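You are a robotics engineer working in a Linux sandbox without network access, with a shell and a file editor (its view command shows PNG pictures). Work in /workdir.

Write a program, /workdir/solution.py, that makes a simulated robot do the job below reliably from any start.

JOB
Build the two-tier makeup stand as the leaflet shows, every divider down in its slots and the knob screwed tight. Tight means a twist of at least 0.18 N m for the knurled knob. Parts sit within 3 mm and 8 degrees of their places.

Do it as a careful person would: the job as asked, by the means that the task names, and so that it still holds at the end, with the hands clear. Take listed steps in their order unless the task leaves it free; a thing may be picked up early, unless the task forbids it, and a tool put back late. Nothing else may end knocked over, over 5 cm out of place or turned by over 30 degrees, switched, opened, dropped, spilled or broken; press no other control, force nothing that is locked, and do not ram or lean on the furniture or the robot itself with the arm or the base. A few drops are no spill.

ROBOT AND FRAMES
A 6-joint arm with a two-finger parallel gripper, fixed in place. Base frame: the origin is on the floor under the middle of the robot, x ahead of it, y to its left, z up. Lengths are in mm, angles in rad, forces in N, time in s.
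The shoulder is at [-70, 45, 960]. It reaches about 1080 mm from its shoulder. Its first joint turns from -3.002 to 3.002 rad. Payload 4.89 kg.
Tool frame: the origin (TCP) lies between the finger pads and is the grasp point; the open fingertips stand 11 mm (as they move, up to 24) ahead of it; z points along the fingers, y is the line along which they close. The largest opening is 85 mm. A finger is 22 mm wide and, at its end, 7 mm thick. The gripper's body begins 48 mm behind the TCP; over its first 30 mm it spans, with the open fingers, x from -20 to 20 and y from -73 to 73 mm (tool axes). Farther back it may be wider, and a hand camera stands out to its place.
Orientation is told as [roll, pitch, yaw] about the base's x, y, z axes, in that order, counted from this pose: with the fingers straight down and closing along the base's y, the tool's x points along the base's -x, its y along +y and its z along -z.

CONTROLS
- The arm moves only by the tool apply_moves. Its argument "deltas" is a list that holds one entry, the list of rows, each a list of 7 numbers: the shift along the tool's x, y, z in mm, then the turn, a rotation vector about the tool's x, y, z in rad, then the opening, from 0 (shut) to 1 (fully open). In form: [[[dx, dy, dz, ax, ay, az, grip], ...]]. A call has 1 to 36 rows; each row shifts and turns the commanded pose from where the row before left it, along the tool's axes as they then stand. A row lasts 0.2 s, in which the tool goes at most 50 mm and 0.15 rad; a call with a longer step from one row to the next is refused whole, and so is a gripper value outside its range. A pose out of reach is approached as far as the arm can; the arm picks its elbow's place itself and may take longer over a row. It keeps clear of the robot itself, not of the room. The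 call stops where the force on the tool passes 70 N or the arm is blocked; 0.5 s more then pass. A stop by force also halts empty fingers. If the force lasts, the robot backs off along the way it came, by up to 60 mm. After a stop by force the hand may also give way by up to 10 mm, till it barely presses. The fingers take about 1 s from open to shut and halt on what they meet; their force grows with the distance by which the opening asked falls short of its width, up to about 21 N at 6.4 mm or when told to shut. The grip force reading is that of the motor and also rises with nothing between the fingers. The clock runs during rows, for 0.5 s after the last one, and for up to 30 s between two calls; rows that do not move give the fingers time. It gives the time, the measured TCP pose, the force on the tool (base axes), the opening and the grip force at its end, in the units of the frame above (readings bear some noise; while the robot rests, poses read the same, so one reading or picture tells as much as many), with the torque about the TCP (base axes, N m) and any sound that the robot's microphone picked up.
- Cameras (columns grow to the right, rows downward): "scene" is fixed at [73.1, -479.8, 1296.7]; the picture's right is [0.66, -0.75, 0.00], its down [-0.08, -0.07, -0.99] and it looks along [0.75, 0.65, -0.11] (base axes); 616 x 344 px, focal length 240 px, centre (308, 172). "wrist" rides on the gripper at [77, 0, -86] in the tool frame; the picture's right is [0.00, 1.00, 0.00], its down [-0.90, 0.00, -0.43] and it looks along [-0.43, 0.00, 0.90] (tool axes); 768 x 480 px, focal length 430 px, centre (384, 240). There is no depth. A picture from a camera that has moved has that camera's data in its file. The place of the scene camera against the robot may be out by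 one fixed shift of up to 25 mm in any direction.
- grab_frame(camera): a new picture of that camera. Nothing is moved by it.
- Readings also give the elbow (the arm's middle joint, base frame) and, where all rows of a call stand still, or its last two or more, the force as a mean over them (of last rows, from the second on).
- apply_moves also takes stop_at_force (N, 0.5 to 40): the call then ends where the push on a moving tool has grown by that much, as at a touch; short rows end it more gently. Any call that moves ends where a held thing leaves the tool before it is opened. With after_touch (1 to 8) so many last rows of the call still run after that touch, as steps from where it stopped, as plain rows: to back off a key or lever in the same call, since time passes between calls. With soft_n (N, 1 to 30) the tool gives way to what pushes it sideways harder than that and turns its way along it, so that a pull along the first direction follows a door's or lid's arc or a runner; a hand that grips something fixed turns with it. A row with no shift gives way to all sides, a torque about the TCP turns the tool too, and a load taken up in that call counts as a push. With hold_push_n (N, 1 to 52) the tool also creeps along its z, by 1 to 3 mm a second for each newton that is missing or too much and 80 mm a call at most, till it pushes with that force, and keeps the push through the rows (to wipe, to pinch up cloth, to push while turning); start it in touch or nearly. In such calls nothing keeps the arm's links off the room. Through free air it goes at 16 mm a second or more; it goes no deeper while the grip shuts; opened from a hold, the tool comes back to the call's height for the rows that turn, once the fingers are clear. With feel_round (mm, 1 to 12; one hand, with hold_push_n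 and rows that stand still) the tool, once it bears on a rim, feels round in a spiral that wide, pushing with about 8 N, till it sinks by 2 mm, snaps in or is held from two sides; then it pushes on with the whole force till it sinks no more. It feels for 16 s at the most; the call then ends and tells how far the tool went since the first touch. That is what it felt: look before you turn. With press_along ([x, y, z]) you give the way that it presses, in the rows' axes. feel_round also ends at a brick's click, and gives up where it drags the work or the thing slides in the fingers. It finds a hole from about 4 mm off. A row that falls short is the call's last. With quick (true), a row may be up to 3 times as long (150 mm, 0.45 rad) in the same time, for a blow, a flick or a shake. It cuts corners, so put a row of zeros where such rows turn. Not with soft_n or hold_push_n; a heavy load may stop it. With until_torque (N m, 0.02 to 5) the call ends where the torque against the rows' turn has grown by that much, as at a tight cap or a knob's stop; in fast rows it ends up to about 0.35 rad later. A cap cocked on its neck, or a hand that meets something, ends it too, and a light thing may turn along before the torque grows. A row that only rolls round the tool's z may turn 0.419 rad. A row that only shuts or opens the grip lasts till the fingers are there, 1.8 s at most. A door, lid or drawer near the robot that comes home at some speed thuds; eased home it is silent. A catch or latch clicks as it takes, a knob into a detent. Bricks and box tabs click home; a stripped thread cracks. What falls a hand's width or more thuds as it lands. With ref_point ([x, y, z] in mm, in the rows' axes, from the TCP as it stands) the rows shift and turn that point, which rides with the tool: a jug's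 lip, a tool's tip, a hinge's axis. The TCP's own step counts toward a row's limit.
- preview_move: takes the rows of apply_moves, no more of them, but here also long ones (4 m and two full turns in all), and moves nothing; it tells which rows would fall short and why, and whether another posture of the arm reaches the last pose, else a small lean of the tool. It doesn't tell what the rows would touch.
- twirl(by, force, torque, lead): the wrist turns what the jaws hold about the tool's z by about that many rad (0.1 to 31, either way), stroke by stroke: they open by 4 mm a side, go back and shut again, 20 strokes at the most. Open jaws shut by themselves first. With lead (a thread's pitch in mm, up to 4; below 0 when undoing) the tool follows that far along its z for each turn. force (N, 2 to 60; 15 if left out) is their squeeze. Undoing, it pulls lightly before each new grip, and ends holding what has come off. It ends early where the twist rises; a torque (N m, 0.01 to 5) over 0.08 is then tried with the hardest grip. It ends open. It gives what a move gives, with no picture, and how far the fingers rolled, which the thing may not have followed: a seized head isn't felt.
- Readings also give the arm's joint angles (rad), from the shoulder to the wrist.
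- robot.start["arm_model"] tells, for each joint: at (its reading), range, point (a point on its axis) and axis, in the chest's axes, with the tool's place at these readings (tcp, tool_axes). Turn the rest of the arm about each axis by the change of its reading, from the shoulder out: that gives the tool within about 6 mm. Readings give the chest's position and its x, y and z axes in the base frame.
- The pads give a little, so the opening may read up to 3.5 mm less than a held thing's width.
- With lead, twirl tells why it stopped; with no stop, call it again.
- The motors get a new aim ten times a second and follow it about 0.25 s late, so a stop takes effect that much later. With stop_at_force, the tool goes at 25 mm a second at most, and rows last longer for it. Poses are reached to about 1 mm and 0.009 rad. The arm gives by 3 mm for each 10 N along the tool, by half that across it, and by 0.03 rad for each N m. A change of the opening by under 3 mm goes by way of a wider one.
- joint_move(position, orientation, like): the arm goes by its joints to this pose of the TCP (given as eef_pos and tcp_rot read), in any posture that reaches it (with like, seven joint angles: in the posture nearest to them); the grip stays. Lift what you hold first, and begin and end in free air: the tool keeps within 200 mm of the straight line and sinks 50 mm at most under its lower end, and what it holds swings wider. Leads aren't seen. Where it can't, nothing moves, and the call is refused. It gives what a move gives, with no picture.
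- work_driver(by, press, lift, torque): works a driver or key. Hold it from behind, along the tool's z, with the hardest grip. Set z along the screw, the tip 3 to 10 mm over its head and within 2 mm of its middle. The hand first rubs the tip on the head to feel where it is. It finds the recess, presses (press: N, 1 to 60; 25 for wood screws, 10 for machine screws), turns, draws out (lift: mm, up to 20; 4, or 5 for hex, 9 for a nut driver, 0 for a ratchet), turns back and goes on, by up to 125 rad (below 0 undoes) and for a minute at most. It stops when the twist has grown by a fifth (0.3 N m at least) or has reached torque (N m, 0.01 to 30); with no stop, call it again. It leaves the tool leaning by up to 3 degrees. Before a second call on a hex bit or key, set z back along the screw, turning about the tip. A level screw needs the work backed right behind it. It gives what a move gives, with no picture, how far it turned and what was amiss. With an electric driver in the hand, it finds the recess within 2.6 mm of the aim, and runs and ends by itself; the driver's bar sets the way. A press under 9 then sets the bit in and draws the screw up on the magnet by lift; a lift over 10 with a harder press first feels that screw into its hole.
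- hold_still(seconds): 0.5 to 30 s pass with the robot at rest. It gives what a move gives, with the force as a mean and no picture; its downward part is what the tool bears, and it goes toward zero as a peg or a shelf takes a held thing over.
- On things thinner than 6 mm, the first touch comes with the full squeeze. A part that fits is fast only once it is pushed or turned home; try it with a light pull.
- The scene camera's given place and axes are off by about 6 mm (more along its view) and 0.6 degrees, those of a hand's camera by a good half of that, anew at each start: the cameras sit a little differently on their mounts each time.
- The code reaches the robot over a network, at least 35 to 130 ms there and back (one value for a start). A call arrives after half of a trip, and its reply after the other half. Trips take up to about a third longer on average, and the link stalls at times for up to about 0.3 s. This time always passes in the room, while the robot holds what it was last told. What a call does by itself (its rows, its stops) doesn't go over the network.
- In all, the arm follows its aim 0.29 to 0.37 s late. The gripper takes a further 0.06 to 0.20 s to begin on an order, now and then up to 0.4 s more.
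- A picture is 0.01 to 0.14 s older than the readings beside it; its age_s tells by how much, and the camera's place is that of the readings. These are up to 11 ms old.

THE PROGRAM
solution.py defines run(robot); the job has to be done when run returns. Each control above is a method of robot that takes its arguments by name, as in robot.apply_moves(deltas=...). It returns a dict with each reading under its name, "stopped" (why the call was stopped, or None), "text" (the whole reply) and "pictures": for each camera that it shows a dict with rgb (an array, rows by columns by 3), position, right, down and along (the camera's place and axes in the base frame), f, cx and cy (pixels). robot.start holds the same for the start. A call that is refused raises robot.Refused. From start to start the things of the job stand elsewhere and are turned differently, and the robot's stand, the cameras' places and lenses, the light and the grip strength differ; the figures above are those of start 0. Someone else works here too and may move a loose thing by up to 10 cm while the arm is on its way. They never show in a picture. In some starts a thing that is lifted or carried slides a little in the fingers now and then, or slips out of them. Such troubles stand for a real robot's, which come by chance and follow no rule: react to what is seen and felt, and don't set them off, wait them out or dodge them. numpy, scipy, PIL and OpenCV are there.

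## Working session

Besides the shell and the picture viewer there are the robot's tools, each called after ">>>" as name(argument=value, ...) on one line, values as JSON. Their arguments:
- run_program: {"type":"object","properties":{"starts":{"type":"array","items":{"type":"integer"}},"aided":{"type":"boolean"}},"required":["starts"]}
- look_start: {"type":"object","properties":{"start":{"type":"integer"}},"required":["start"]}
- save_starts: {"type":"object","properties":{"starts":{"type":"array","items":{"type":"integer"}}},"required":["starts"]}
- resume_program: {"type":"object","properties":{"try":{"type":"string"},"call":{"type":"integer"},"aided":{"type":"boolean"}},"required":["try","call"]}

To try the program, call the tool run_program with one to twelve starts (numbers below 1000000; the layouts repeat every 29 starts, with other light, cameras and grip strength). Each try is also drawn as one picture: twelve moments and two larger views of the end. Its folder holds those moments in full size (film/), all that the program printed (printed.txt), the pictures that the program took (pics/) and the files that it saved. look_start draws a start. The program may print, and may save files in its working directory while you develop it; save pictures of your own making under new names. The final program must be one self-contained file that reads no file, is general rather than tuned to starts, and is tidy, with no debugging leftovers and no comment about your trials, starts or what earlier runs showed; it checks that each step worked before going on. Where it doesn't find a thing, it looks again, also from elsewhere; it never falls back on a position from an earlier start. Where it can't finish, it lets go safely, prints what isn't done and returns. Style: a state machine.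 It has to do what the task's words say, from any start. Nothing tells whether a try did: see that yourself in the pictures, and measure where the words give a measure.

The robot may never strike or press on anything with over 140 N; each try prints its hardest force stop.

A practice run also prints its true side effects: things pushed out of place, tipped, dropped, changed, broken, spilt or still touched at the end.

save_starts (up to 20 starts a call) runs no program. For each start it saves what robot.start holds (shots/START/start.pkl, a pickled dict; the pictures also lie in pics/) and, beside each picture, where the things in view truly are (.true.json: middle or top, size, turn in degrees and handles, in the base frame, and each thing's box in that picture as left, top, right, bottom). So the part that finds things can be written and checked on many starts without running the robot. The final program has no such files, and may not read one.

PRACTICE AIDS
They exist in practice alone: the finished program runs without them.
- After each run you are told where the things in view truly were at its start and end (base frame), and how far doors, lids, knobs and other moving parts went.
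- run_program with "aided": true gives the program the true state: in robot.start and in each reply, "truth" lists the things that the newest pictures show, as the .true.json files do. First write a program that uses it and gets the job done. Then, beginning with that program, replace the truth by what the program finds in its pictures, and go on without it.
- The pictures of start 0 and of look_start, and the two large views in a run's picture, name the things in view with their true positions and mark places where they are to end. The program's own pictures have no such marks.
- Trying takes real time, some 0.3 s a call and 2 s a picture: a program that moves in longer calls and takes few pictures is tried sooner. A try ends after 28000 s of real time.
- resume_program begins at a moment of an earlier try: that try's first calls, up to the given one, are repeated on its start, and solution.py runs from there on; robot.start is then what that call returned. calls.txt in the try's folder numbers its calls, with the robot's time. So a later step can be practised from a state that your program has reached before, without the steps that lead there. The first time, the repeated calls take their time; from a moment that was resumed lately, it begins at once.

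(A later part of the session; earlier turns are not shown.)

```bash
cd /workdir && cat src/d_vision.py
```

```text
# -------------------------------------------------------------------- vision

UNSEEN = 0.45   # what a hidden pixel counts for in a match


def first(items):
    return items[0]


def finger_blocks(opening):
    """Convex blocks that make up both fingers, in the tool's frame."""
    y, z = opening / 2, fingertip(opening)
    pad = box((-11, 11), (y, y + 7.5), (z - 38, z))
    backing = np.r_[box((-8, 8), (y + 7, y + 10), (z - 8,)), box((-8, 8), (y + 7, y + 16), (z - 22, z - 40))]
    inner_link = np.r_[box((-19.5, 19.5), (y + 0.5, y + 14), (z - 50, z - 37)), box((-19.5, 19.5), (6, 19), (-84,))]
    outer_link = np.r_[box((-14, 14), (y + 8, y + 20), (z - 38, z - 50)),
                       box((-14, 14), (y + 24, y + 32), (z - 50, z - 66)),
                       box((-14, 14), (38, 68), (-90,))]
    return [block * [1, side, 1] for side in (1, -1) for block in (pad, backing, inner_link, outer_link)]


def grown(mask, margin):
    return cv2.dilate(np.uint8(mask), cv2.getStructuringElement(cv2.MORPH_ELLIPSE, (2 * margin + 1,) * 2)) > 0


def closed(mask, size):
    return cv2.morphologyEx(np.uint8(mask), cv2.MORPH_CLOSE, np.ones((size, size), np.uint8)) > 0


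def depth_in(mask):
    """How far each pixel lies inside a mask."""
    return cv2.distanceTransform(np.uint8(mask), cv2.DIST_L2, 3)


def largest_patch(mask):
    count, labels, stats, _ = cv2.connectedComponentsWithStats(np.uint8(mask))
    return labels == 1 + stats[1:, cv2.CC_STAT_AREA].argmax() if count > 1 else mask


def sample(image, pixels):
    pixels = np.asarray(pixels, np.float32)
    return cv2.remap(image, pixels[..., 0], pixels[..., 1], cv2.INTER_CUBIC, borderMode=cv2.BORDER_REPLICATE)


def robust_solve(misses, values, scale):
    """Least squares that pay little heed to misses beyond scale, and hold the values near 0 +- 1."""
    for _ in range(8):
        miss = misses(values)
        slopes = np.array([misses(values + 1e-4 * step) - miss for step in np.eye(len(values))]).T / 1e-4
        weighted = slopes.T / (1 + (miss / scale) ** 2) / (3 * scale) ** 2
        values = values - np.linalg.solve(weighted @ slopes + np.eye(len(values)), weighted @ miss + values)
    return values


class View:
    """One picture of the wrist camera, and ways to find parts in it."""

    def __init__(self, picture, mount, opening):
        axes = np.array([picture['right'], picture['down'], picture['along']]).T
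        self.given = frame(picture['position'], Rotation.from_matrix(axes).as_matrix())
        self.tool = self.given @ inverse(CAMERA)
        self.camera = self.given @ mount
        self.focal = picture['f']
        self.middle = np.array([picture['cx'], picture['cy']]) - 0.5
        self.size = picture['rgb'].shape[:2]
        self.fingers = self.cover([apply(self.tool, block) for block in finger_blocks(opening)], 3)
        self.tints, self.masks = self.sort_colours(np.asarray(picture['rgb'], np.float32))

    def sort_colours(self, rgb):
        """For each colour of the parts, a tint that is high on them and a mask of them."""
        smooth = cv2.GaussianBlur(rgb, (0, 0), 0.8)
        most, least = smooth.max(2), smooth.min(2)
        grey = (least > 0.72 * most) & (most > 35) & (most < 140) & ~self.fingers
        table = np.median(smooth[grey], 0) if grey.mean() > 0.03 else np.full(3, 80.0)
        balance = np.float32(table.mean() / table)
        red, green, blue = cv2.split(rgb * balance)
        tints = {'white': (rgb * balance).min(2), 'brass': red - blue, 'teal': green - red, 'pink': red - green}
        red, green, blue = cv2.split(smooth * balance)
        most, least = (smooth * balance).max(2), (smooth * balance).min(2)
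        golden = (red > green) & (green > 0.5 * red) & (blue < 0.4 * red) & (red - blue > 10)
        gleaming = (red > 225) & (green > 0.82 * red) & (blue < 0.7 * red)
        dim = grown(golden, 10) & (red > green) & (red < table.mean()) & (red - blue > 4)
        return tints, {'table': grey,
                       'white': (least > 0.7 * most) & (least > 1.6 * table.mean()),
                       'brass': (grown(golden | gleaming, 2) | dim) & (blue < 0.74 * red),
                       'teal': (red < 0.72 * green) & (blue > 0.6 * green) & (green - red > 12),
                       'pink': (green < 0.8 * red) & (blue > 0.95 * green) & (red - green > 18)}

    def project(self, points, camera=None):
        camera = self.camera if camera is None else camera
        seen = (np.asarray(points) - camera[:3, 3]) @ camera[:3, :3]
        return self.middle + self.focal * seen[..., :2] / np.maximum(seen[..., 2:], 5.0)

    def on_level(self, pixels, z):
        """The points at this height that pixels show."""
        rays = (pixels - self.middle) / self.focal @ self.camera[:3, :2].T + self.camera[:3, 2]
        return self.camera[:3, 3] + rays * (z - self.camera[2, 3]) / np.minimum(rays[..., 2:], -0.05)

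    def cover(self, solids, margin=0, corner=(0, 0), size=None):
        """The pixels that convex solids cover, in the picture or in a window of it."""
        canvas = np.zeros(size or self.size, np.uint8)
        for solid in solids:
            pixels = np.clip(self.project(solid) - corner, -4000, 4000)
            cv2.fillConvexPoly(canvas, cv2.convexHull(np.int32(pixels * 16)), 1, shift=4)
        return grown(canvas, margin)

    def shows(self, pixels, hidden):
        column, row = np.rint(pixels).astype(int).T
        inside = (column > 3) & (column < self.size[1] - 4) & (row > 3) & (row < self.size[0] - 4)
        return inside & ~hidden[row * inside, column * inside]

    # Rough places, by silhouettes.

    def evidence(self, colours, closing, hidden):
        """How much each pixel speaks for lying on a part, and for lying beside it."""
        mask = closed(np.any([self.masks[colour] for colour in colours], 0) & ~hidden, closing)
        return [np.where(hidden, UNSEEN, layer).astype(np.float32) for layer in (mask, ~mask & ~self.masks['white'])]

    def match(self, solids, pose, reach, evidence):
        """Slides the silhouette of solids over the picture. Gives the best score (1 at most) and its pose."""
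        placed = [apply(pose, solid) for solid in solids]
        pixels = self.project(np.concatenate(placed))
        if np.ptp(pixels, axis=0).max() > 900:
            return 0.0, pose
        corner = np.floor(pixels.min(0)).astype(int) - 12
        width, height = np.ceil(pixels.max(0)).astype(int) + 13 - corner
        inside = self.cover(placed, 0, corner, (height, width))
        slack = 1 + min(int(depth_in(inside).max() / 30), 8)
        beside = grown(inside, slack + 3) & ~grown(inside, slack)
        score = -1.0
        for layer, shape in zip(evidence, (inside, beside)):
            window = cv2.warpAffine(layer, np.c_[np.eye(2), reach - corner], (width + 2 * reach, height + 2 * reach),
                                    flags=cv2.INTER_NEAREST, borderValue=UNSEEN)
            score = score + cv2.matchTemplate(window, np.float32(shape / shape.sum()), cv2.TM_CCORR)
        _, best, _, place = cv2.minMaxLoc(score)
        middle = np.concatenate(placed).mean(0)
        return best, shifted(pose, self.on_level(self.project(middle) + place - reach, middle[2]) - middle)

    def sightings(self, colours, solids, z, yaws, hidden):
        """Matches a shape that stands at height z to the patches of its colours: (score, pose) for each."""
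        corners = np.concatenate(solids)
        level = z + corners[:, 2].mean()
        span = np.ptp(corners, axis=0).max() * self.focal / max(self.camera[2, 3] - level, 100.0)
        evidence = self.evidence(colours, 2 * int(span / 24 * (len(yaws) == 1)) + 1, hidden)
        mask = cv2.resize(np.float32(evidence[0] > UNSEEN), None, fx=0.25, fy=0.25, interpolation=cv2.INTER_AREA)
        near, far = (cv2.GaussianBlur(mask, (0, 0), span * share / 4, borderType=cv2.BORDER_CONSTANT)
                     for share in (0.25, 0.5))
        patchiness, found = near - far, []
        refinements = [[np.eye(4)]] * 2
        if len(yaws) > 1:
            turns = [[upright((0, 0, 0), step * k) for k in range(-2, 3)] for step in (0.06, 0.02, 0.007)]
            refinements = turns[:2] + [[frame((0, RACK_PITCH * k, 0)) for k in range(-2, 3)]] + turns[1:]
        for _ in range(8):
            _, strength, _, spot = cv2.minMaxLoc(patchiness)
            if strength < 0.015:
                break
            cv2.circle(patchiness, spot, int(span / 6) + 1, 0.0, -1)
            place = self.on_level(4.0 * np.array(spot) + 1.5, level) * [1, 1, 0] + z * UP
            score, pose = max((self.match(solids, upright(place, yaw), int(span / 2), evidence) for yaw in yaws),
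                              key=first)
            for changes in refinements if score > 0.2 else ():
                score, pose = max((self.match(solids, pose @ change, 12, evidence) for change in changes), key=first)
            found.append((score, pose))
        return found

    # Exact places, by edges.

    def outline(self, kind, pose):
        """The edges by which a part stands out in this view, in the part's frame."""
        if kind.rim is not None:
            eye = apply(inverse(pose), self.camera[:3, 3])
            return kind.rim[kind.rim[:, 0, :2] @ eye[:2] < 1.05 * kind.radius ** 2]
        pixels = np.float32(self.project(apply(pose, kind.body)))
        hull = cv2.convexHull(pixels, clockwise=True, returnPoints=False)[:, 0]
        return edge(kind.body[np.r_[hull, hull[0]]], 1.0)

    def across(self, pieces):
        """The pixels in the middle of pieces of edge, and the normals toward their darker side."""
        ends = self.project(pieces)
        along = ends[:, 1] - ends[:, 0]
        return ends.mean(1), along[:, ::-1] * [-1, 1] / np.maximum(np.linalg.norm(along, axis=1, keepdims=True), 1e-6)

    def find_edges(self, colour, pieces, reach, hidden):
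        """Looks for each piece of edge within reach pixels to either side of it.

        Gives the pixels found, the normals there, and which pieces were in view and were found.
        """
        middle, normal = self.across(pieces)
        steps = np.arange(-reach - 2, reach + 2.01, 0.25)
        profile = sample(self.tints[colour], middle[:, None] + normal[:, None] * steps[:, None])
        fall = -4 * gaussian_filter1d(profile, 3, axis=1, order=1, mode='nearest')
        peaks = (fall[:, 8:-8] >= fall[:, 7:-9]) & (fall[:, 8:-8] > fall[:, 9:-7])
        merit = peaks * fall[:, 8:-8] * (1 - 0.5 * (steps[8:-8] / reach) ** 2)
        best = merit.argmax(1) + 8
        before, peak, after = (fall[np.arange(len(best)), best + k] for k in (-1, 0, 1))
        offset = steps[best] + 0.125 * (before - after) / np.minimum(before - 2 * peak + after, -1e-6)
        pixels = middle + normal * np.clip(offset, -reach, reach)[:, None]
        visible = self.shows(middle, hidden)
        return pixels, normal, visible, visible & (merit.max(1) > 2.5) & self.shows(pixels, hidden)

    def clearest(self, colour, pieces, poses, hidden):
        """The one of the poses at which these pieces of edge show the most contrast."""
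        def contrast(pose):
            middle, normal = self.across(apply(pose, pieces))
            inner, outer = sample(self.tints[colour], [middle - 1.5 * normal, middle + 1.5 * normal])
            return np.sum(np.clip(inner - outer, -40, 40) * self.shows(middle, hidden))
        return max(poses, key=contrast)

    def edges(self, kind, pose):
        outline = self.outline(kind, pose)
        return outline if kind.marks is None else np.r_[outline, kind.marks]

    def fit(self, kind, pose, doubt, hidden, reaches=(5, 3, 2), marks=True):
        return fit_edges([(self, hidden)], kind, pose, doubt, reaches, marks)

    def measure(self, kind, pose, hidden):
        """Fits a standing part whose place is known to some mm and, unless it is a divider, whose turn is not."""
        if kind.period == QUARTER:
            pose = self.fit(kind, pose, (4, 4, 0, 0, 0, 0), hidden, (8, 4), marks=False)[0]
            turns = [spun(pose, angle) for angle in np.arange(-QUARTER / 2, QUARTER / 2, 0.012)]
            pose = self.clearest(kind.colour, kind.marks, turns, hidden)
        fits = [self.fit(kind, start, (3, 3, 0, 0, 0, 0.05 * bool(kind.period)), hidden)
                for start in (leaning(pose) if kind in DIVIDERS else [pose])]
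        return max(fits, key=lambda fit: fit[1] - 2 * abs(fit[0][2, 1]))


def fit_edges(sights, kind, pose, doubt, reaches=(5, 3, 2), marks=True):
    """Moves a part's model onto its edges. Gives the pose and the share of its edges that fit.

    A sight is a view and its hidden pixels. doubt says how far the pose may be out: three
    shifts, and three turns about a point near the part's top, in the part's axes.
    """
    doubt, pivot = np.asarray(doubt, float), (kind.height - 10) * UP
    free = np.flatnonzero(doubt)

    def moved(values):
        change = np.zeros(6)
        change[free] = values * doubt[free]
        return pose @ turned(frame(change[:3]), change[3:], pivot + change[:3])

    def misses(values):
        trial = moved(values)
        return np.concatenate([((view.project(apply(trial, points)) - pixels) * normal).sum(1)
                               for view, points, pixels, normal in matches])

    best = np.zeros(len(free))
    for reach in reaches:
        matches, expected = [], 0
        for view, hidden in sights:
            pieces = (view.edges if marks and reach < 5 else view.outline)(kind, moved(best))
            pixels, normal, visible, found = view.find_edges(kind.colour, apply(moved(best), pieces), reach, hidden)
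            matches.append((view, pieces.mean(1)[found], pixels[found], normal[found]))
            expected += max(visible.sum(), 0.2 * len(pieces))
        if len(misses(best)) < 12:
            return pose, 0.0
        best = robust_solve(misses, best, max(reach / 5, 0.4))
    return moved(best), np.sum(np.abs(misses(best)) < 1.2) / expected


def fit_resting(sights, kind, pose):
    """Fits a part that lies anyhow; if it is about level on a floor, takes it to be exactly so.

    Gives a merit, which is about the share of its edges that fit, and the pose.
    """
    doubt = np.array([2, 2, 2, 0.05, 0.05, 0.05 * (kind in DIVIDERS)])
    pose, share = fit_edges(sights, kind, pose, doubt, marks=False)
    pose = kind.plainest(pose)
    up = np.sign(pose[2, :3]) * (np.abs(pose[2, :3]) > np.cos(0.09))    # its axis that is about upright, if any
    level = turned(pose, np.cross(pose[:3, :3] @ up, UP), apply(pose, kind.middle))
    drop = min(np.r_[FLOORS, [RACK_FLOOR] * (kind in DIVIDERS)] - kind.heights(level).min(), key=abs)
    if up.any() and abs(drop) < 2.5:
        doubt *= np.r_[up == 0, up != 0]
        pose = fit_edges(sights, kind, shifted(level, drop * UP), doubt, (3, 2), marks=False)[0]
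    return share - 0.25 * (abs(drop) > 2.5) + 0.1 * (up[2] > 0), pose


def fit_silhouettes(views, evidence, kind, place):
    """The rough pose of a part that lies anyhow near a place.

    evidence tells for each view how much its pixels speak for (above 0) or against showing the part.
    """
    halves = [cv2.resize(layer, None, fx=0.5, fy=0.5, interpolation=cv2.INTER_AREA) for layer in evidence]

    def cost(pose):
        corners, total = apply(pose, kind.body), 0.0
        for view, half in zip(views, halves):
            hull = cv2.convexHull(np.int32(np.clip(8 * view.project(corners) - 4, -30000, 30000)))
            total += half[cv2.fillConvexPoly(np.zeros(half.shape, np.uint8), hull, 1, shift=4).view(bool)].sum()
        hovering = min(np.abs(FLOORS - corners[:, 2].min()).min(), 3.0)
        return -total * (1 - 0.015 * hovering)

    def on_table(pose):
        return shifted(pose, max(TABLE - kind.heights(pose).min(), 0) * UP)

    def improved(pose, scale, trials):
        def moved(values):
            return on_table(shifted(turned(pose, 0.035 * values[3:], apply(pose, kind.middle)), values[:3]))
        options = {'initial_simplex': scale * np.r_[np.zeros((1, 6)), np.eye(6)], 'maxfev': trials}
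        return moved(minimize(lambda values: cost(moved(values)), np.zeros(6), method='Nelder-Mead', options=options).x)

    steps = np.arange(-60, 61, 4.0)
    points = (place * [1, 1, 0] + box(steps, steps, TABLE + 64 + steps)).reshape(len(steps), -1, 3)
    votes = sum(sample(cv2.GaussianBlur(np.maximum(half, 0), (0, 0), kind.radius / 2), view.project(points) / 2)
                for view, half in zip(views, halves))
    middle = points.reshape(-1, 3)[votes.argmax()]
    angles = box(np.arange(0, 3.1, np.pi / 6) if kind in DIVIDERS else [0], np.arange(0, 3.2, np.pi / 6),
                 np.arange(0, 6.2, np.pi / 8))
    poses = [on_table(frame(middle - axes @ kind.middle, axes))
             for axes in Rotation.from_euler('zyz', angles).as_matrix()]
    poses = sorted(poses, key=cost)[:len(poses) // 3:len(poses) // 100]
    for count, scale, trials in ((30, 8.0, 50), (8, 4.0, 150), (3, 2.0, 250)):
        poses = sorted([improved(pose, scale, trials) for pose in poses[:count]], key=cost)
    return poses[0]


def calibrate(views, bases):
    """Finds how the camera sits on its mount from views of the base and its rough pose in each.

    Gives the mount, the base's pose and the least share of the rim that fits in any view.
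    """
    doubt = np.array([5, 5, 5, 0.01, 0.01, 0.01, 20, 20, 0.1])
    start = upright(np.r_[np.mean([base[:2, 3] for base in bases], 0), TABLE])

    def unpack(values):
        change = values * doubt
        return frame(change[:3], turn(change[3:6])), shifted(start, change[6:])

    def misses(values):
        trial_mount, trial_base = unpack(values)
        return [((view.project(apply(trial_base, points), view.given @ trial_mount) - pixels) * normal).sum(1)
                for view, (points, pixels, normal, _) in zip(views, seen)]

    best = np.zeros(9)
    for reach, scale in ((2, 5.0), (4, 1.0), (2, 0.4)):
        seen = []
        for view, base in zip(views, bases):
            pieces = view.outline(BASE, base)
            pixels, normal, visible, found = view.find_edges('white', apply(base, pieces), reach, view.fingers)
            seen.append((pieces.mean(1)[found], pixels[found], normal[found], max(visible.sum(), 30)))
        best = robust_solve(lambda values: np.concatenate(misses(values)), best, scale)
        mount, base = unpack(best)
        bases = [base] * len(views)
        for view in views:
            view.camera = view.given @ mount
    return mount, base, min(np.sum(np.abs(miss) < 0.9) / item[3] for miss, item in zip(misses(best), seen))
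```

```bash
cd /workdir && cat src/e_scene.py
```

```text
# --------------------------------------------------------------------- scene

CELL = 8.0
CELLS = np.dstack(np.meshgrid(*[CELL * np.arange(-160, 160)] * 2, TABLE, indexing='ij'))    # a map at table height
LEAFLET_FROM, LEAFLET_SLOPE = 830.0, 2.0    # the leaflet leans back, at least this far from the robot
ROBOT_FOOT = cylinder(250, 0, TABLE)        # it is as grey as the table


def cells_at(points):
    """The indices of the map's cells under these points."""
    cells = np.clip(np.rint((points - CELLS[0, 0]) / CELL), 0, len(CELLS) - 1).astype(int)
    return cells[..., 0], cells[..., 1]


def columns(solid):
    """Points that fill the space under a solid's top, down to the table."""
    top = solid[solid[:, 2] > solid[:, 2].max() - 3.5]
    hull = top[cv2.convexHull(np.float32(top[:, :2]), returnPoints=False)[:, 0]]
    outline = edge(np.r_[hull, hull[:1]], 3.0)[:, 0] * [1, 1, 0]
    return np.concatenate([outline + z * UP for z in np.arange(solid[:, 2].max(), TABLE, -6.0)])


class Scene:
    """What is known of the things on the table."""

    def __init__(self):
        self.base = None        # the exact pose of the stand's base
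        self.fitted = []        # (kind, pose in the base's frame) for each part on the stand
        self.seen = {}          # kind: (score, poses) of the loose parts, as last seen
        self.racks = {}         # kind of divider: the pose of its rack
        self.table = np.zeros(CELLS.shape[:2], bool)    # the cells in which the bare table has been seen

    def left(self, kind):
        """How many parts of this kind are still to be fitted."""
        return LEAFLET.count(kind) - sum(other is kind for other, _ in self.fitted)

    def loose(self):
        """The kinds of which parts are still to be fitted."""
        return list(dict.fromkeys(LEAFLET[len(self.fitted):]))

    def place_of(self, kind):
        """A fitted part's pose in the base's frame."""
        return next((place for other, place in self.fitted if other is kind), np.eye(4))

    def tray(self):
        """The stand's uppermost tray, by whose rim the stand is measured."""
        return BASE if self.left(TIER) else TIER

    def stand(self, above=-1.0):
        """The stand's convex solids in the base's frame, but for those that end under a height."""
        solids = [BASE.body, POST] + [apply(place, kind.body) for kind, place in self.fitted]
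        return [solid for solid in solids if solid[:, 2].max() > above]

    def stand_cover(self, view, above=-1.0):
        return view.cover([apply(self.base, solid) for solid in self.stand(above)], 2)

    def things(self, but=()):
        """(colour, convex solid) for all that is known to stand on the table, but for loose parts at these poses."""
        colours = ['white', 'white'] + [kind.colour for kind, _ in self.fitted]
        things = [(colour, apply(self.base, solid)) for colour, solid in zip(colours, self.stand())]
        things += [('brass', apply(pose, RACKS[kind])) for kind, pose in self.racks.items()]
        return things + [(kind.colour, apply(pose, kind.body)) for kind, (_, poses) in self.seen.items()
                         for pose in poses if kind is not BASE and not any(pose is other for other in but)]

    def obstacles(self, but=()):
        """Points on the things that the hand has to keep clear of."""
        return np.concatenate([columns(solid) for _, solid in self.things(but)])

    def note_table(self, view):
        other = ~grown(~grown(~view.masks['table'], 10), 8) | view.cover([ROBOT_FOOT])
        self.table |= view.shows(view.project(CELLS.reshape(-1, 3)), other).reshape(self.table.shape)

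    def table_top(self):
        """The cells of the table, bare or not, as far as it has been seen and the leaflet doesn't hide it."""
        return ~largest_patch(~largest_patch(self.table))

    def leaflet_heights(self):
        """How high the leaflet may stand over each cell: it rises from where it begins to hide the table."""
        hidden = ~self.table_top() & (np.hypot(CELLS[..., 0], CELLS[..., 1]) > LEAFLET_FROM)
        return LEAFLET_SLOPE * CELL * np.maximum(depth_in(hidden) - 1, 0)

    def leaflet(self):
        """Points on the leaflet's face."""
        heights = self.leaflet_heights()
        return (CELLS + heights[..., None] * UP)[(heights > 0) & (heights < 280)]

    def beyond_table(self, view):
        """The pixels that show the leaflet or the room."""
        return grown(~self.table_top(), 1)[cells_at(view.on_level(np.dstack(np.indices(view.size)[::-1]), TABLE))]

    def sightings(self, view, kind, hidden):
        """Where a view may show the stand, a loose part or a row of dividers on the table: (score, poses) for each."""
        colours, solids, row, z, yaws, least = [kind.colour], [kind.body], [np.eye(4)], TABLE, [0.0], 0.7
        if kind is BASE:
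            colours += ['brass', 'teal', 'pink'] if self.fitted else []
            solids = [solid for solid in self.stand() if np.hypot(*solid.mean(0)[:2]) < 10]
            least = 0.6 if self.base is None else 0.45
        elif self.base is not None:
            hidden = hidden | self.stand_cover(view)
        if kind in DIVIDERS:
            row = [frame((0, (i - (self.left(kind) - 1) / 2) * RACK_PITCH, 0)) for i in range(self.left(kind))]
            solids = [apply(place, kind.body) for place in row]
            z, yaws, least = RACK_FLOOR, np.arange(0, np.pi, 0.15 if len(row) > 1 else 0.08), 0.45
        outline = cv2.convexHull(np.float32(CELLS[largest_patch(self.table)][:, :2]))
        return [(score, [pose @ place for place in row])
                for score, pose in view.sightings(colours, solids, z, yaws, hidden)
                if score > least and outline is not None and cv2.pointPolygonTest(outline, pose[:2, 3], True) > -10]

    def note(self, view, kinds, hidden):
        """Records what a view shows of these kinds. Each patch of it goes to the kind that matches best."""
        found = [(score, kind, poses) for kind in kinds for score, poses in self.sightings(view, kind, hidden)]
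        taken = []
        for score, kind, poses in sorted(found, key=first, reverse=True):
            pixel = view.project(apply(poses[0], kind.height / 2 * UP))
            if any(other is kind or other.colour == kind.colour and gap(pixel, spot) < 30 for other, spot in taken):
                continue
            taken.append((kind, pixel))
            if score > self.seen.get(kind, (0.0,))[0] - 0.05:
                self.seen[kind] = score, poses
                if kind in DIVIDERS:
                    self.note_rack(kind, poses)

    def note_rack(self, kind, poses):
        """Records a rack's pose. Its dividers fill one end of it."""
        options = [poses[0] @ frame((0, 1.5 * RACK_PITCH, 0)), poses[-1] @ frame((0, -1.5 * RACK_PITCH, 0))]
        last = self.racks.get(kind, options[0])
        self.racks[kind] = min(options, key=lambda pose: gap(pose[:3, 3], last[:3, 3]))

    def track(self, view, hidden):
        """Measures the stand anew, also if it has been moved; tells whether the view shows it."""
        tray, last = self.tray(), self.base
        place = self.place_of(tray)
        top = place[2, 3] + tray.height + 1

        def refit(base):
            self.base = base
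            pose, share = view.fit(tray, base @ place, (1.5, 1.5, 0, 0, 0, 0.01), hidden | self.stand_cover(view, top))
            self.base = pose @ inverse(place) if share > 0.65 else last
            return share > 0.65

        def rough(sighting):
            return view.measure(tray, spun(sighting, yaw_of(last)) @ place, hidden)[0] @ inverse(place)

        return refit(last) or any(refit(rough(poses[0])) for _, poses in self.sightings(view, BASE, hidden))

    def take(self, kind):
        """Forgets where the next part of this kind was."""
        score, poses = self.seen.pop(kind, (0.0, []))
        if poses and self.left(kind) > 1:
            self.seen[kind] = score, poses[1 - self.left(kind):]

    def stray_evidence(self, view, kind):
        """How much each pixel speaks for showing a part of this kind that is none of the known things."""
        things = self.things()
        known = view.cover([solid for colour, solid in things if colour == kind.colour], 5)
        bare = view.masks['table'] & ~view.cover([solid for _, solid in things])
        return np.float32(np.select([known | view.fingers | self.beyond_table(view),
                                     closed(view.masks[kind.colour], 7), bare], [0, 1, -1], -0.3))

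    def stray_places(self, view, kind):
        """Where a view shows patches that may be a stray part of this kind."""
        patches = grown(depth_in(self.stray_evidence(view, kind) > 0) > 1.5, 1)
        _, _, stats, pixels = cv2.connectedComponentsWithStats(np.uint8(patches))
        places = view.on_level(pixels[1:], TABLE + 20)
        areas = stats[1:, cv2.CC_STAT_AREA] * (np.linalg.norm(places - view.camera[:3, 3], axis=1) / view.focal) ** 2
        return list(places[(areas > 150) & (areas < 40000) & (np.hypot(*places.T[:2]) < 1150)])

    def alternatives(self, kind, pose):
        """Poses near this one that a part's silhouettes may not tell from it."""
        middle = apply(pose, kind.middle)
        if kind in DIVIDERS:
            slots = [self.racks[kind] @ frame((0, k * RACK_PITCH, 0)) for k in np.arange(-1.5, 2) if kind in self.racks]
            return [start for slot in slots if gap(slot[:3, 3], middle) < RACK_PITCH for start in leaning(slot)]
        tilts = [(0, 0), (np.pi, 0)] + [(QUARTER, yaw) for yaw in np.arange(0, 6.2, 0.26) if kind is KNOB]
        return [kind.resting(np.r_[middle[:2], kind.heights(pose).min()], axes)
                for axes in Rotation.from_euler('xz', tilts).as_matrix()]

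    def measure_stray(self, views, kind, place):
        """The pose of a part of this kind that lies anyhow near a place, or None."""
        evidence = [self.stray_evidence(view, kind) for view in views]
        sights = [(view, grown(layer == 0, 1) | (layer < 0) & (layer > -1) & ~grown(layer > 0, 4))
                  for view, layer in zip(views, evidence)]
        rough = fit_silhouettes(views, evidence, kind, place)
        fits = [fit_resting(sights, kind, pose) for pose in [rough] + self.alternatives(kind, rough)]
        for merit, pose in sorted(fits, key=first, reverse=True):
            votes = np.concatenate([layer[view.cover([apply(pose, kind.body)])] for view, layer in zip(views, evidence)])
            shown = votes.sum() > 0.5 * max(np.abs(votes).sum(), 0.3 * len(votes))
            if merit > 0.35 and shown and self.table_top()[cells_at(apply(pose, kind.middle))]:
                return pose
        return None

    def confirm(self, views, kind, slot):
        """Records a part as fitted if the views, the last of them new, show it on its seat; tells whether they do."""
        fitted = self.fitted
        self.fitted = fitted + [(kind, self.seat(kind, slot))]
        shown = self.track(views[-1], views[-1].fingers)
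        self.fitted = fitted
        if not shown:
            return False
        seat = self.base @ self.seat(kind, slot)
        if kind in DIVIDERS:
            sights = [(view, view.fingers | self.stand_cover(view, kind.seat - TABLE + 20)) for view in views]
            doubt = 1.5, 0.5, 3, 0, 0.04, 0.01
        else:
            sights = [(view, view.fingers) for view in views]
            doubt = 0.3, 0.3, 3, 0, 0, 0.03 * bool(kind.period)
        pose, share = fit_edges(sights, kind, seat, doubt)
        if share < 0.4 or np.abs(kind.heights(pose) - kind.heights(seat)).max() > 2.5:
            return False
        self.fitted = fitted + [(kind, inverse(self.base) @ upright(np.r_[pose[:2, 3], kind.seat], yaw_of(pose)))]
        return True

    def free_slots(self, kind):
        filled = [round(np.arctan2(place[1, 3], place[0, 3]) / QUARTER) % 4
                  for other, place in self.fitted if other is kind]
        return [slot for slot in range(4) if slot not in filled]

    def seat(self, kind, slot):
        """Where a part belongs, in the base's frame. A divider's x axis points away from the post."""
        if kind not in DIVIDERS:
            return frame((kind.seat - TABLE) * UP)
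        hub, tray = DIVIDERS[kind]
        inner = apply(self.place_of(hub), 15 * direction(slot * QUARTER))
        outer = apply(self.place_of(tray), (tray.radius - 7) * direction(slot * QUARTER))
        yaw = np.arctan2(outer[1] - inner[1], outer[0] - inner[0])
        middle = inner * [1, 1, 0] + (SLOT_END - 15 + kind.radius) * direction(yaw)
        return upright(middle + (kind.seat - TABLE) * UP, yaw)


# ------------------------------------------------------------------ planning

CARRYING_HEIGHT = STUD_TOP + 20     # of a held part's underside
FREE_HEIGHT = STUD_TOP + 50         # of the TCP with an empty hand
MOST_DROP = {TALL_HUB: 40, TALL_DIVIDER: 8}     # how far they may slide home where the hand can't follow
LEANS = sorted(np.arange(-8, 9) / 10, key=lambda lean: abs(lean) + lean / 4)


def hand_blocks(opening):
    """The boxes that hold the hand and its camera: least and greatest x, y (to either side) and z."""
    y, z = opening / 2, fingertip(opening)
    return np.array([[(-11, y, z - 38), (11, y + 8, z)],
                     [(-8, y, z - 38), (8, y + 15, z - 8)],
                     [(-20, y, -90), (20, y + 32, z - 37)],
                     [(-20, 0, -90), (20, 73, -48)],
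                     [(-45, 0, -260), (45, 50, -78)],
                     [(20, 0, -130), (100, 25, -68)]])


def spread(width):
    """The opening with which the fingers just come free of a part."""
    return min(width + 12, FULL_OPENING)


def lowest_fingertip(tool, width):
    return apply(tool, box((-11, 11), (-width / 2 - 7, width / 2 + 7), (fingertip(width),)))[:, 2].min()


def grip_pose(kind, angle, lean):
    """The tool's pose in the frame of the part that it holds."""
    grip, axes = kind.grip, attitude(kind.grip.angle + angle, lean)
    thin = grip.high - grip.low < 12
    aside = np.clip(30 * lean, -6, 6) * thin        # the pads then bear with their lower corner
    middle = (grip.low + grip.high) / 2
    to_tip = (middle - grip.low - (11 - abs(aside)) * abs(np.sin(lean))) / np.cos(lean)
    return frame(middle * UP + axes @ [-aside, 0, to_tip - fingertip(grip.width)], axes)


def pinches(kind, pose):
    """The ways to shut the fingers on a part that lies anyhow.

    Each is the width, the tool's pose in the part's frame, and the line along which they close, in that frame.
    """
    waist = 15 * UP if kind in (TIER, KNOB) else kind.middle
    floor = kind.heights(pose).min() + (5.0 if kind is TIER else 0.3)
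    lines = [direction(angle) for angle in np.arange(0, 3.1, QUARTER if kind in DIVIDERS else np.pi / 8)]
    for line in lines + [UP] * (kind is not TIER):
        width = TIER.grip.width if kind is TIER else np.ptp(kind.body @ line)
        for sign, lean in itertools.product((1, -1), np.arange(-8, 9) / 8):
            across = sign * pose[:3, :3] @ line
            if abs(across[2]) < 0.35:
                down = unit(across * across[2] - UP)
                axes = np.c_[np.cross(across, down), across, down] @ turn([0, lean, 0])
                tool = frame(apply(pose, waist) - (fingertip(width) - 9) * axes[:, 2], axes)
                tool = shifted(tool, max(floor - lowest_fingertip(tool, width), 0) * UP)
                if apply(inverse(tool) @ pose, kind.body)[:, 2].min() > -45 or kind is TIER and abs(lean) < 0.4:
                    yield width, inverse(pose) @ tool, line


def lift_off(kind):
    """How far a part is lifted straight up to be clear of its neighbours."""
    return kind.height + 10 if kind in DIVIDERS else 35.0


def entry(kind):
    """The height at which a part's underside meets the stand."""
    return DIVIDERS[kind][0].seat + DIVIDERS[kind][0].height if kind in DIVIDERS else STUD_TOP


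class Planner:
    """Chooses among the ways to hold a part, by the arm's reach and the room for the hand."""

    def __init__(self, arm, scene):
        self.arm, self.scene = arm, scene

    def clearance(self, tool, openings, obstacles):
        """How far the hand and wrist stay from the obstacles and, but for the fingers, from the table."""
        blocks = np.concatenate([hand_blocks(opening) for opening in openings])
        points = apply(inverse(tool), obstacles)
        points[:, 1] = np.abs(points[:, 1])
        points = points[(points[:, 1] < 90) & (np.abs(points[:, 0]) < 120)][:, None]
        outside = np.maximum(np.maximum(blocks[:, 0] - points, points - blocks[:, 1]), 0)
        body = apply(tool, np.concatenate([box(*block.T) for block in blocks[-2:]]))
        joints = self.arm.wrist_joints(tool)
        wrist = min(np.linalg.norm(obstacles - joints[:, None], axis=2).min(), joints[:, 2].min() - TABLE)
        hand = min(np.linalg.norm(outside, axis=2).min(initial=20.0), body[:, 2].min() - TABLE - 5)
        return min(hand, wrist - WRIST_RADIUS)

    def reaches(self, tool, lift):
        return self.arm.reaches(tool) and self.arm.reaches(shifted(tool, lift * UP))

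    def grips(self, kind, pose, obstacles):
        """The ways to take a part, the least leaning first: (cost, the tool's pose in its frame)."""
        for lean in LEANS:
            options = []
            for angle in kind.turns():
                grip = grip_pose(kind, angle, lean)
                tool = pose @ grip
                if self.reaches(tool, lift_off(kind)):
                    room = self.clearance(tool, (kind.grip.width, kind.grip.opening), obstacles)
                    if room > 2.5:
                        cost = abs(lean) + lean / 4 + 0.01 * abs(self.arm.posture(tool)[1]) + 0.2 / room
                        options.append((cost, grip))
            yield from sorted(options, key=first)

    def placing(self, kind, held, slot, obstacles):
        """The best turn of a held part on the stand and how far over its seat it is let go, or None."""
        if kind is KNOB and abs(heading_lean_roll(inverse(held))[1]) > 0.05:
            return None
        options = []
        for angle in kind.turns():
            tool = self.scene.base @ spun(self.scene.seat(kind, slot), angle) @ inverse(held)
            if not self.reaches(tool, CARRYING_HEIGHT - kind.seat):
                continue
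            openings = kind.grip.width, spread(kind.grip.width)
            drop = next((drop for drop in range(0, MOST_DROP.get(kind, 0) + 1, 2)
                         if self.clearance(shifted(tool, drop * UP), openings, obstacles) > 1.5), None)
            if drop is not None:
                twist = self.arm.posture(tool)[1]
                options.append((abs(twist + 2.4 if kind is KNOB else twist) + drop / 4, angle, drop))
        return min(options)[1:] if options else None

    def best_grip(self, kind, pose, slot, obstacles):
        """The cheapest grip by which the part at this pose can also be fitted: (cost, grip), or (inf, None)."""
        for cost, grip in self.grips(kind, pose, obstacles):
            if self.placing(kind, inverse(grip), slot, obstacles):
                return cost, grip
        return np.inf, None

    def choose(self, kind):
        """Which loose part of this kind to take, by what grip and for which slot: (pose, grip, slot)."""
        poses = self.scene.seen[kind][1]
        slots = self.scene.free_slots(kind) if kind in DIVIDERS else [0]
        table = []
        for index, pose in enumerate(poses):
            obstacles = self.scene.obstacles(but=poses[:index + 1])
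            table.append([self.best_grip(kind, pose, slot, obstacles) for slot in slots])
        order = min(itertools.permutations(range(len(slots))),
                    key=lambda order: sum(min(row[i][0], 9.0) * (1.1 - n / 30)
                                          for n, (row, i) in enumerate(zip(table, order))))
        return poses[0], table[0][order[0]][1], slots[order[0]]

    def free_places(self, kind, obstacles):
        """A choice of places on the bare table with room round a part, at an easy distance; the best first."""
        margins = CELL * depth_in(self.scene.table_top())[::3, ::3] - kind.radius
        places, margins = CELLS[::3, ::3][margins > 60], margins[margins > 60]
        rooms = cKDTree(obstacles[:, :2]).query(places[:, :2])[0] - kind.radius
        ways = gap(places.T, self.scene.base[:3, 3])
        costs = np.maximum(gap(places.T, self.arm.shoulder), 660) / 3 + ways / 12
        costs -= np.minimum(rooms, 70) + np.minimum(margins, 110) / 2
        fit = (rooms > 15) & (ways > BASE.radius)
        return places[fit][np.argsort(costs[fit])][:40:4]

    def resting_place(self, kind, held, width, axes, obstacles):
        """The tool's pose for setting a held part down in a free place, with its axes turned so, or None."""
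        tool = kind.resting(np.zeros(3), axes) @ inverse(held)
        if lowest_fingertip(tool, width) < -0.5:
            return None
        for place in self.free_places(kind, obstacles):
            tools = [upright(place, yaw) @ tool for yaw in np.arange(16) * np.pi / 8]
            rooms = [(min(self.clearance(option, (spread(width),), obstacles), 15), option) for option in tools
                     if self.reaches(option, 60)]
            costs = [(abs(self.arm.posture(option)[1]) - room, option) for room, option in rooms if room > 5]
            if costs:
                return min(costs, key=first)[1]
        return None

    def retrieval(self, kind, pose):
        """How to take a part that can't be fitted from where it lies, and set it down as upright as may be.

        Gives the width, the tool's pose in the part's frame and the tool's pose for setting it down, or None.
        """
        obstacles = np.r_[self.scene.obstacles(but=[pose]), self.scene.leaflet()]
        near = obstacles[gap(obstacles.T, pose[:3, 3]) < 450]
        options = []
        for width, grip, line in pinches(kind, pose):
            tool = pose @ grip
            room = self.clearance(tool, (width, spread(width)), near) if self.reaches(tool, 60) else 0
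            other = direction(0) if line is UP else UP
            for up in (other, -other, np.cross(line, other), np.cross(other, line)) if room > 1 else ():
                leans = np.arccos(np.clip([-tool[2, 2], -up @ grip[:3, 2]], -1, 1))
                if leans[1] < 1.05:
                    cost = 10 * kind.disorder(up) + leans.max() + 2 / room + 0.02 * abs(self.arm.posture(tool)[1])
                    options.append((cost, width, grip, np.array([line, np.cross(up, line), up])))
        for _, width, grip, axes in sorted(options, key=first)[:30]:
            rest = self.resting_place(kind, inverse(grip), width, axes, obstacles)
            if rest is not None:
                return width, grip, rest
        return None
```

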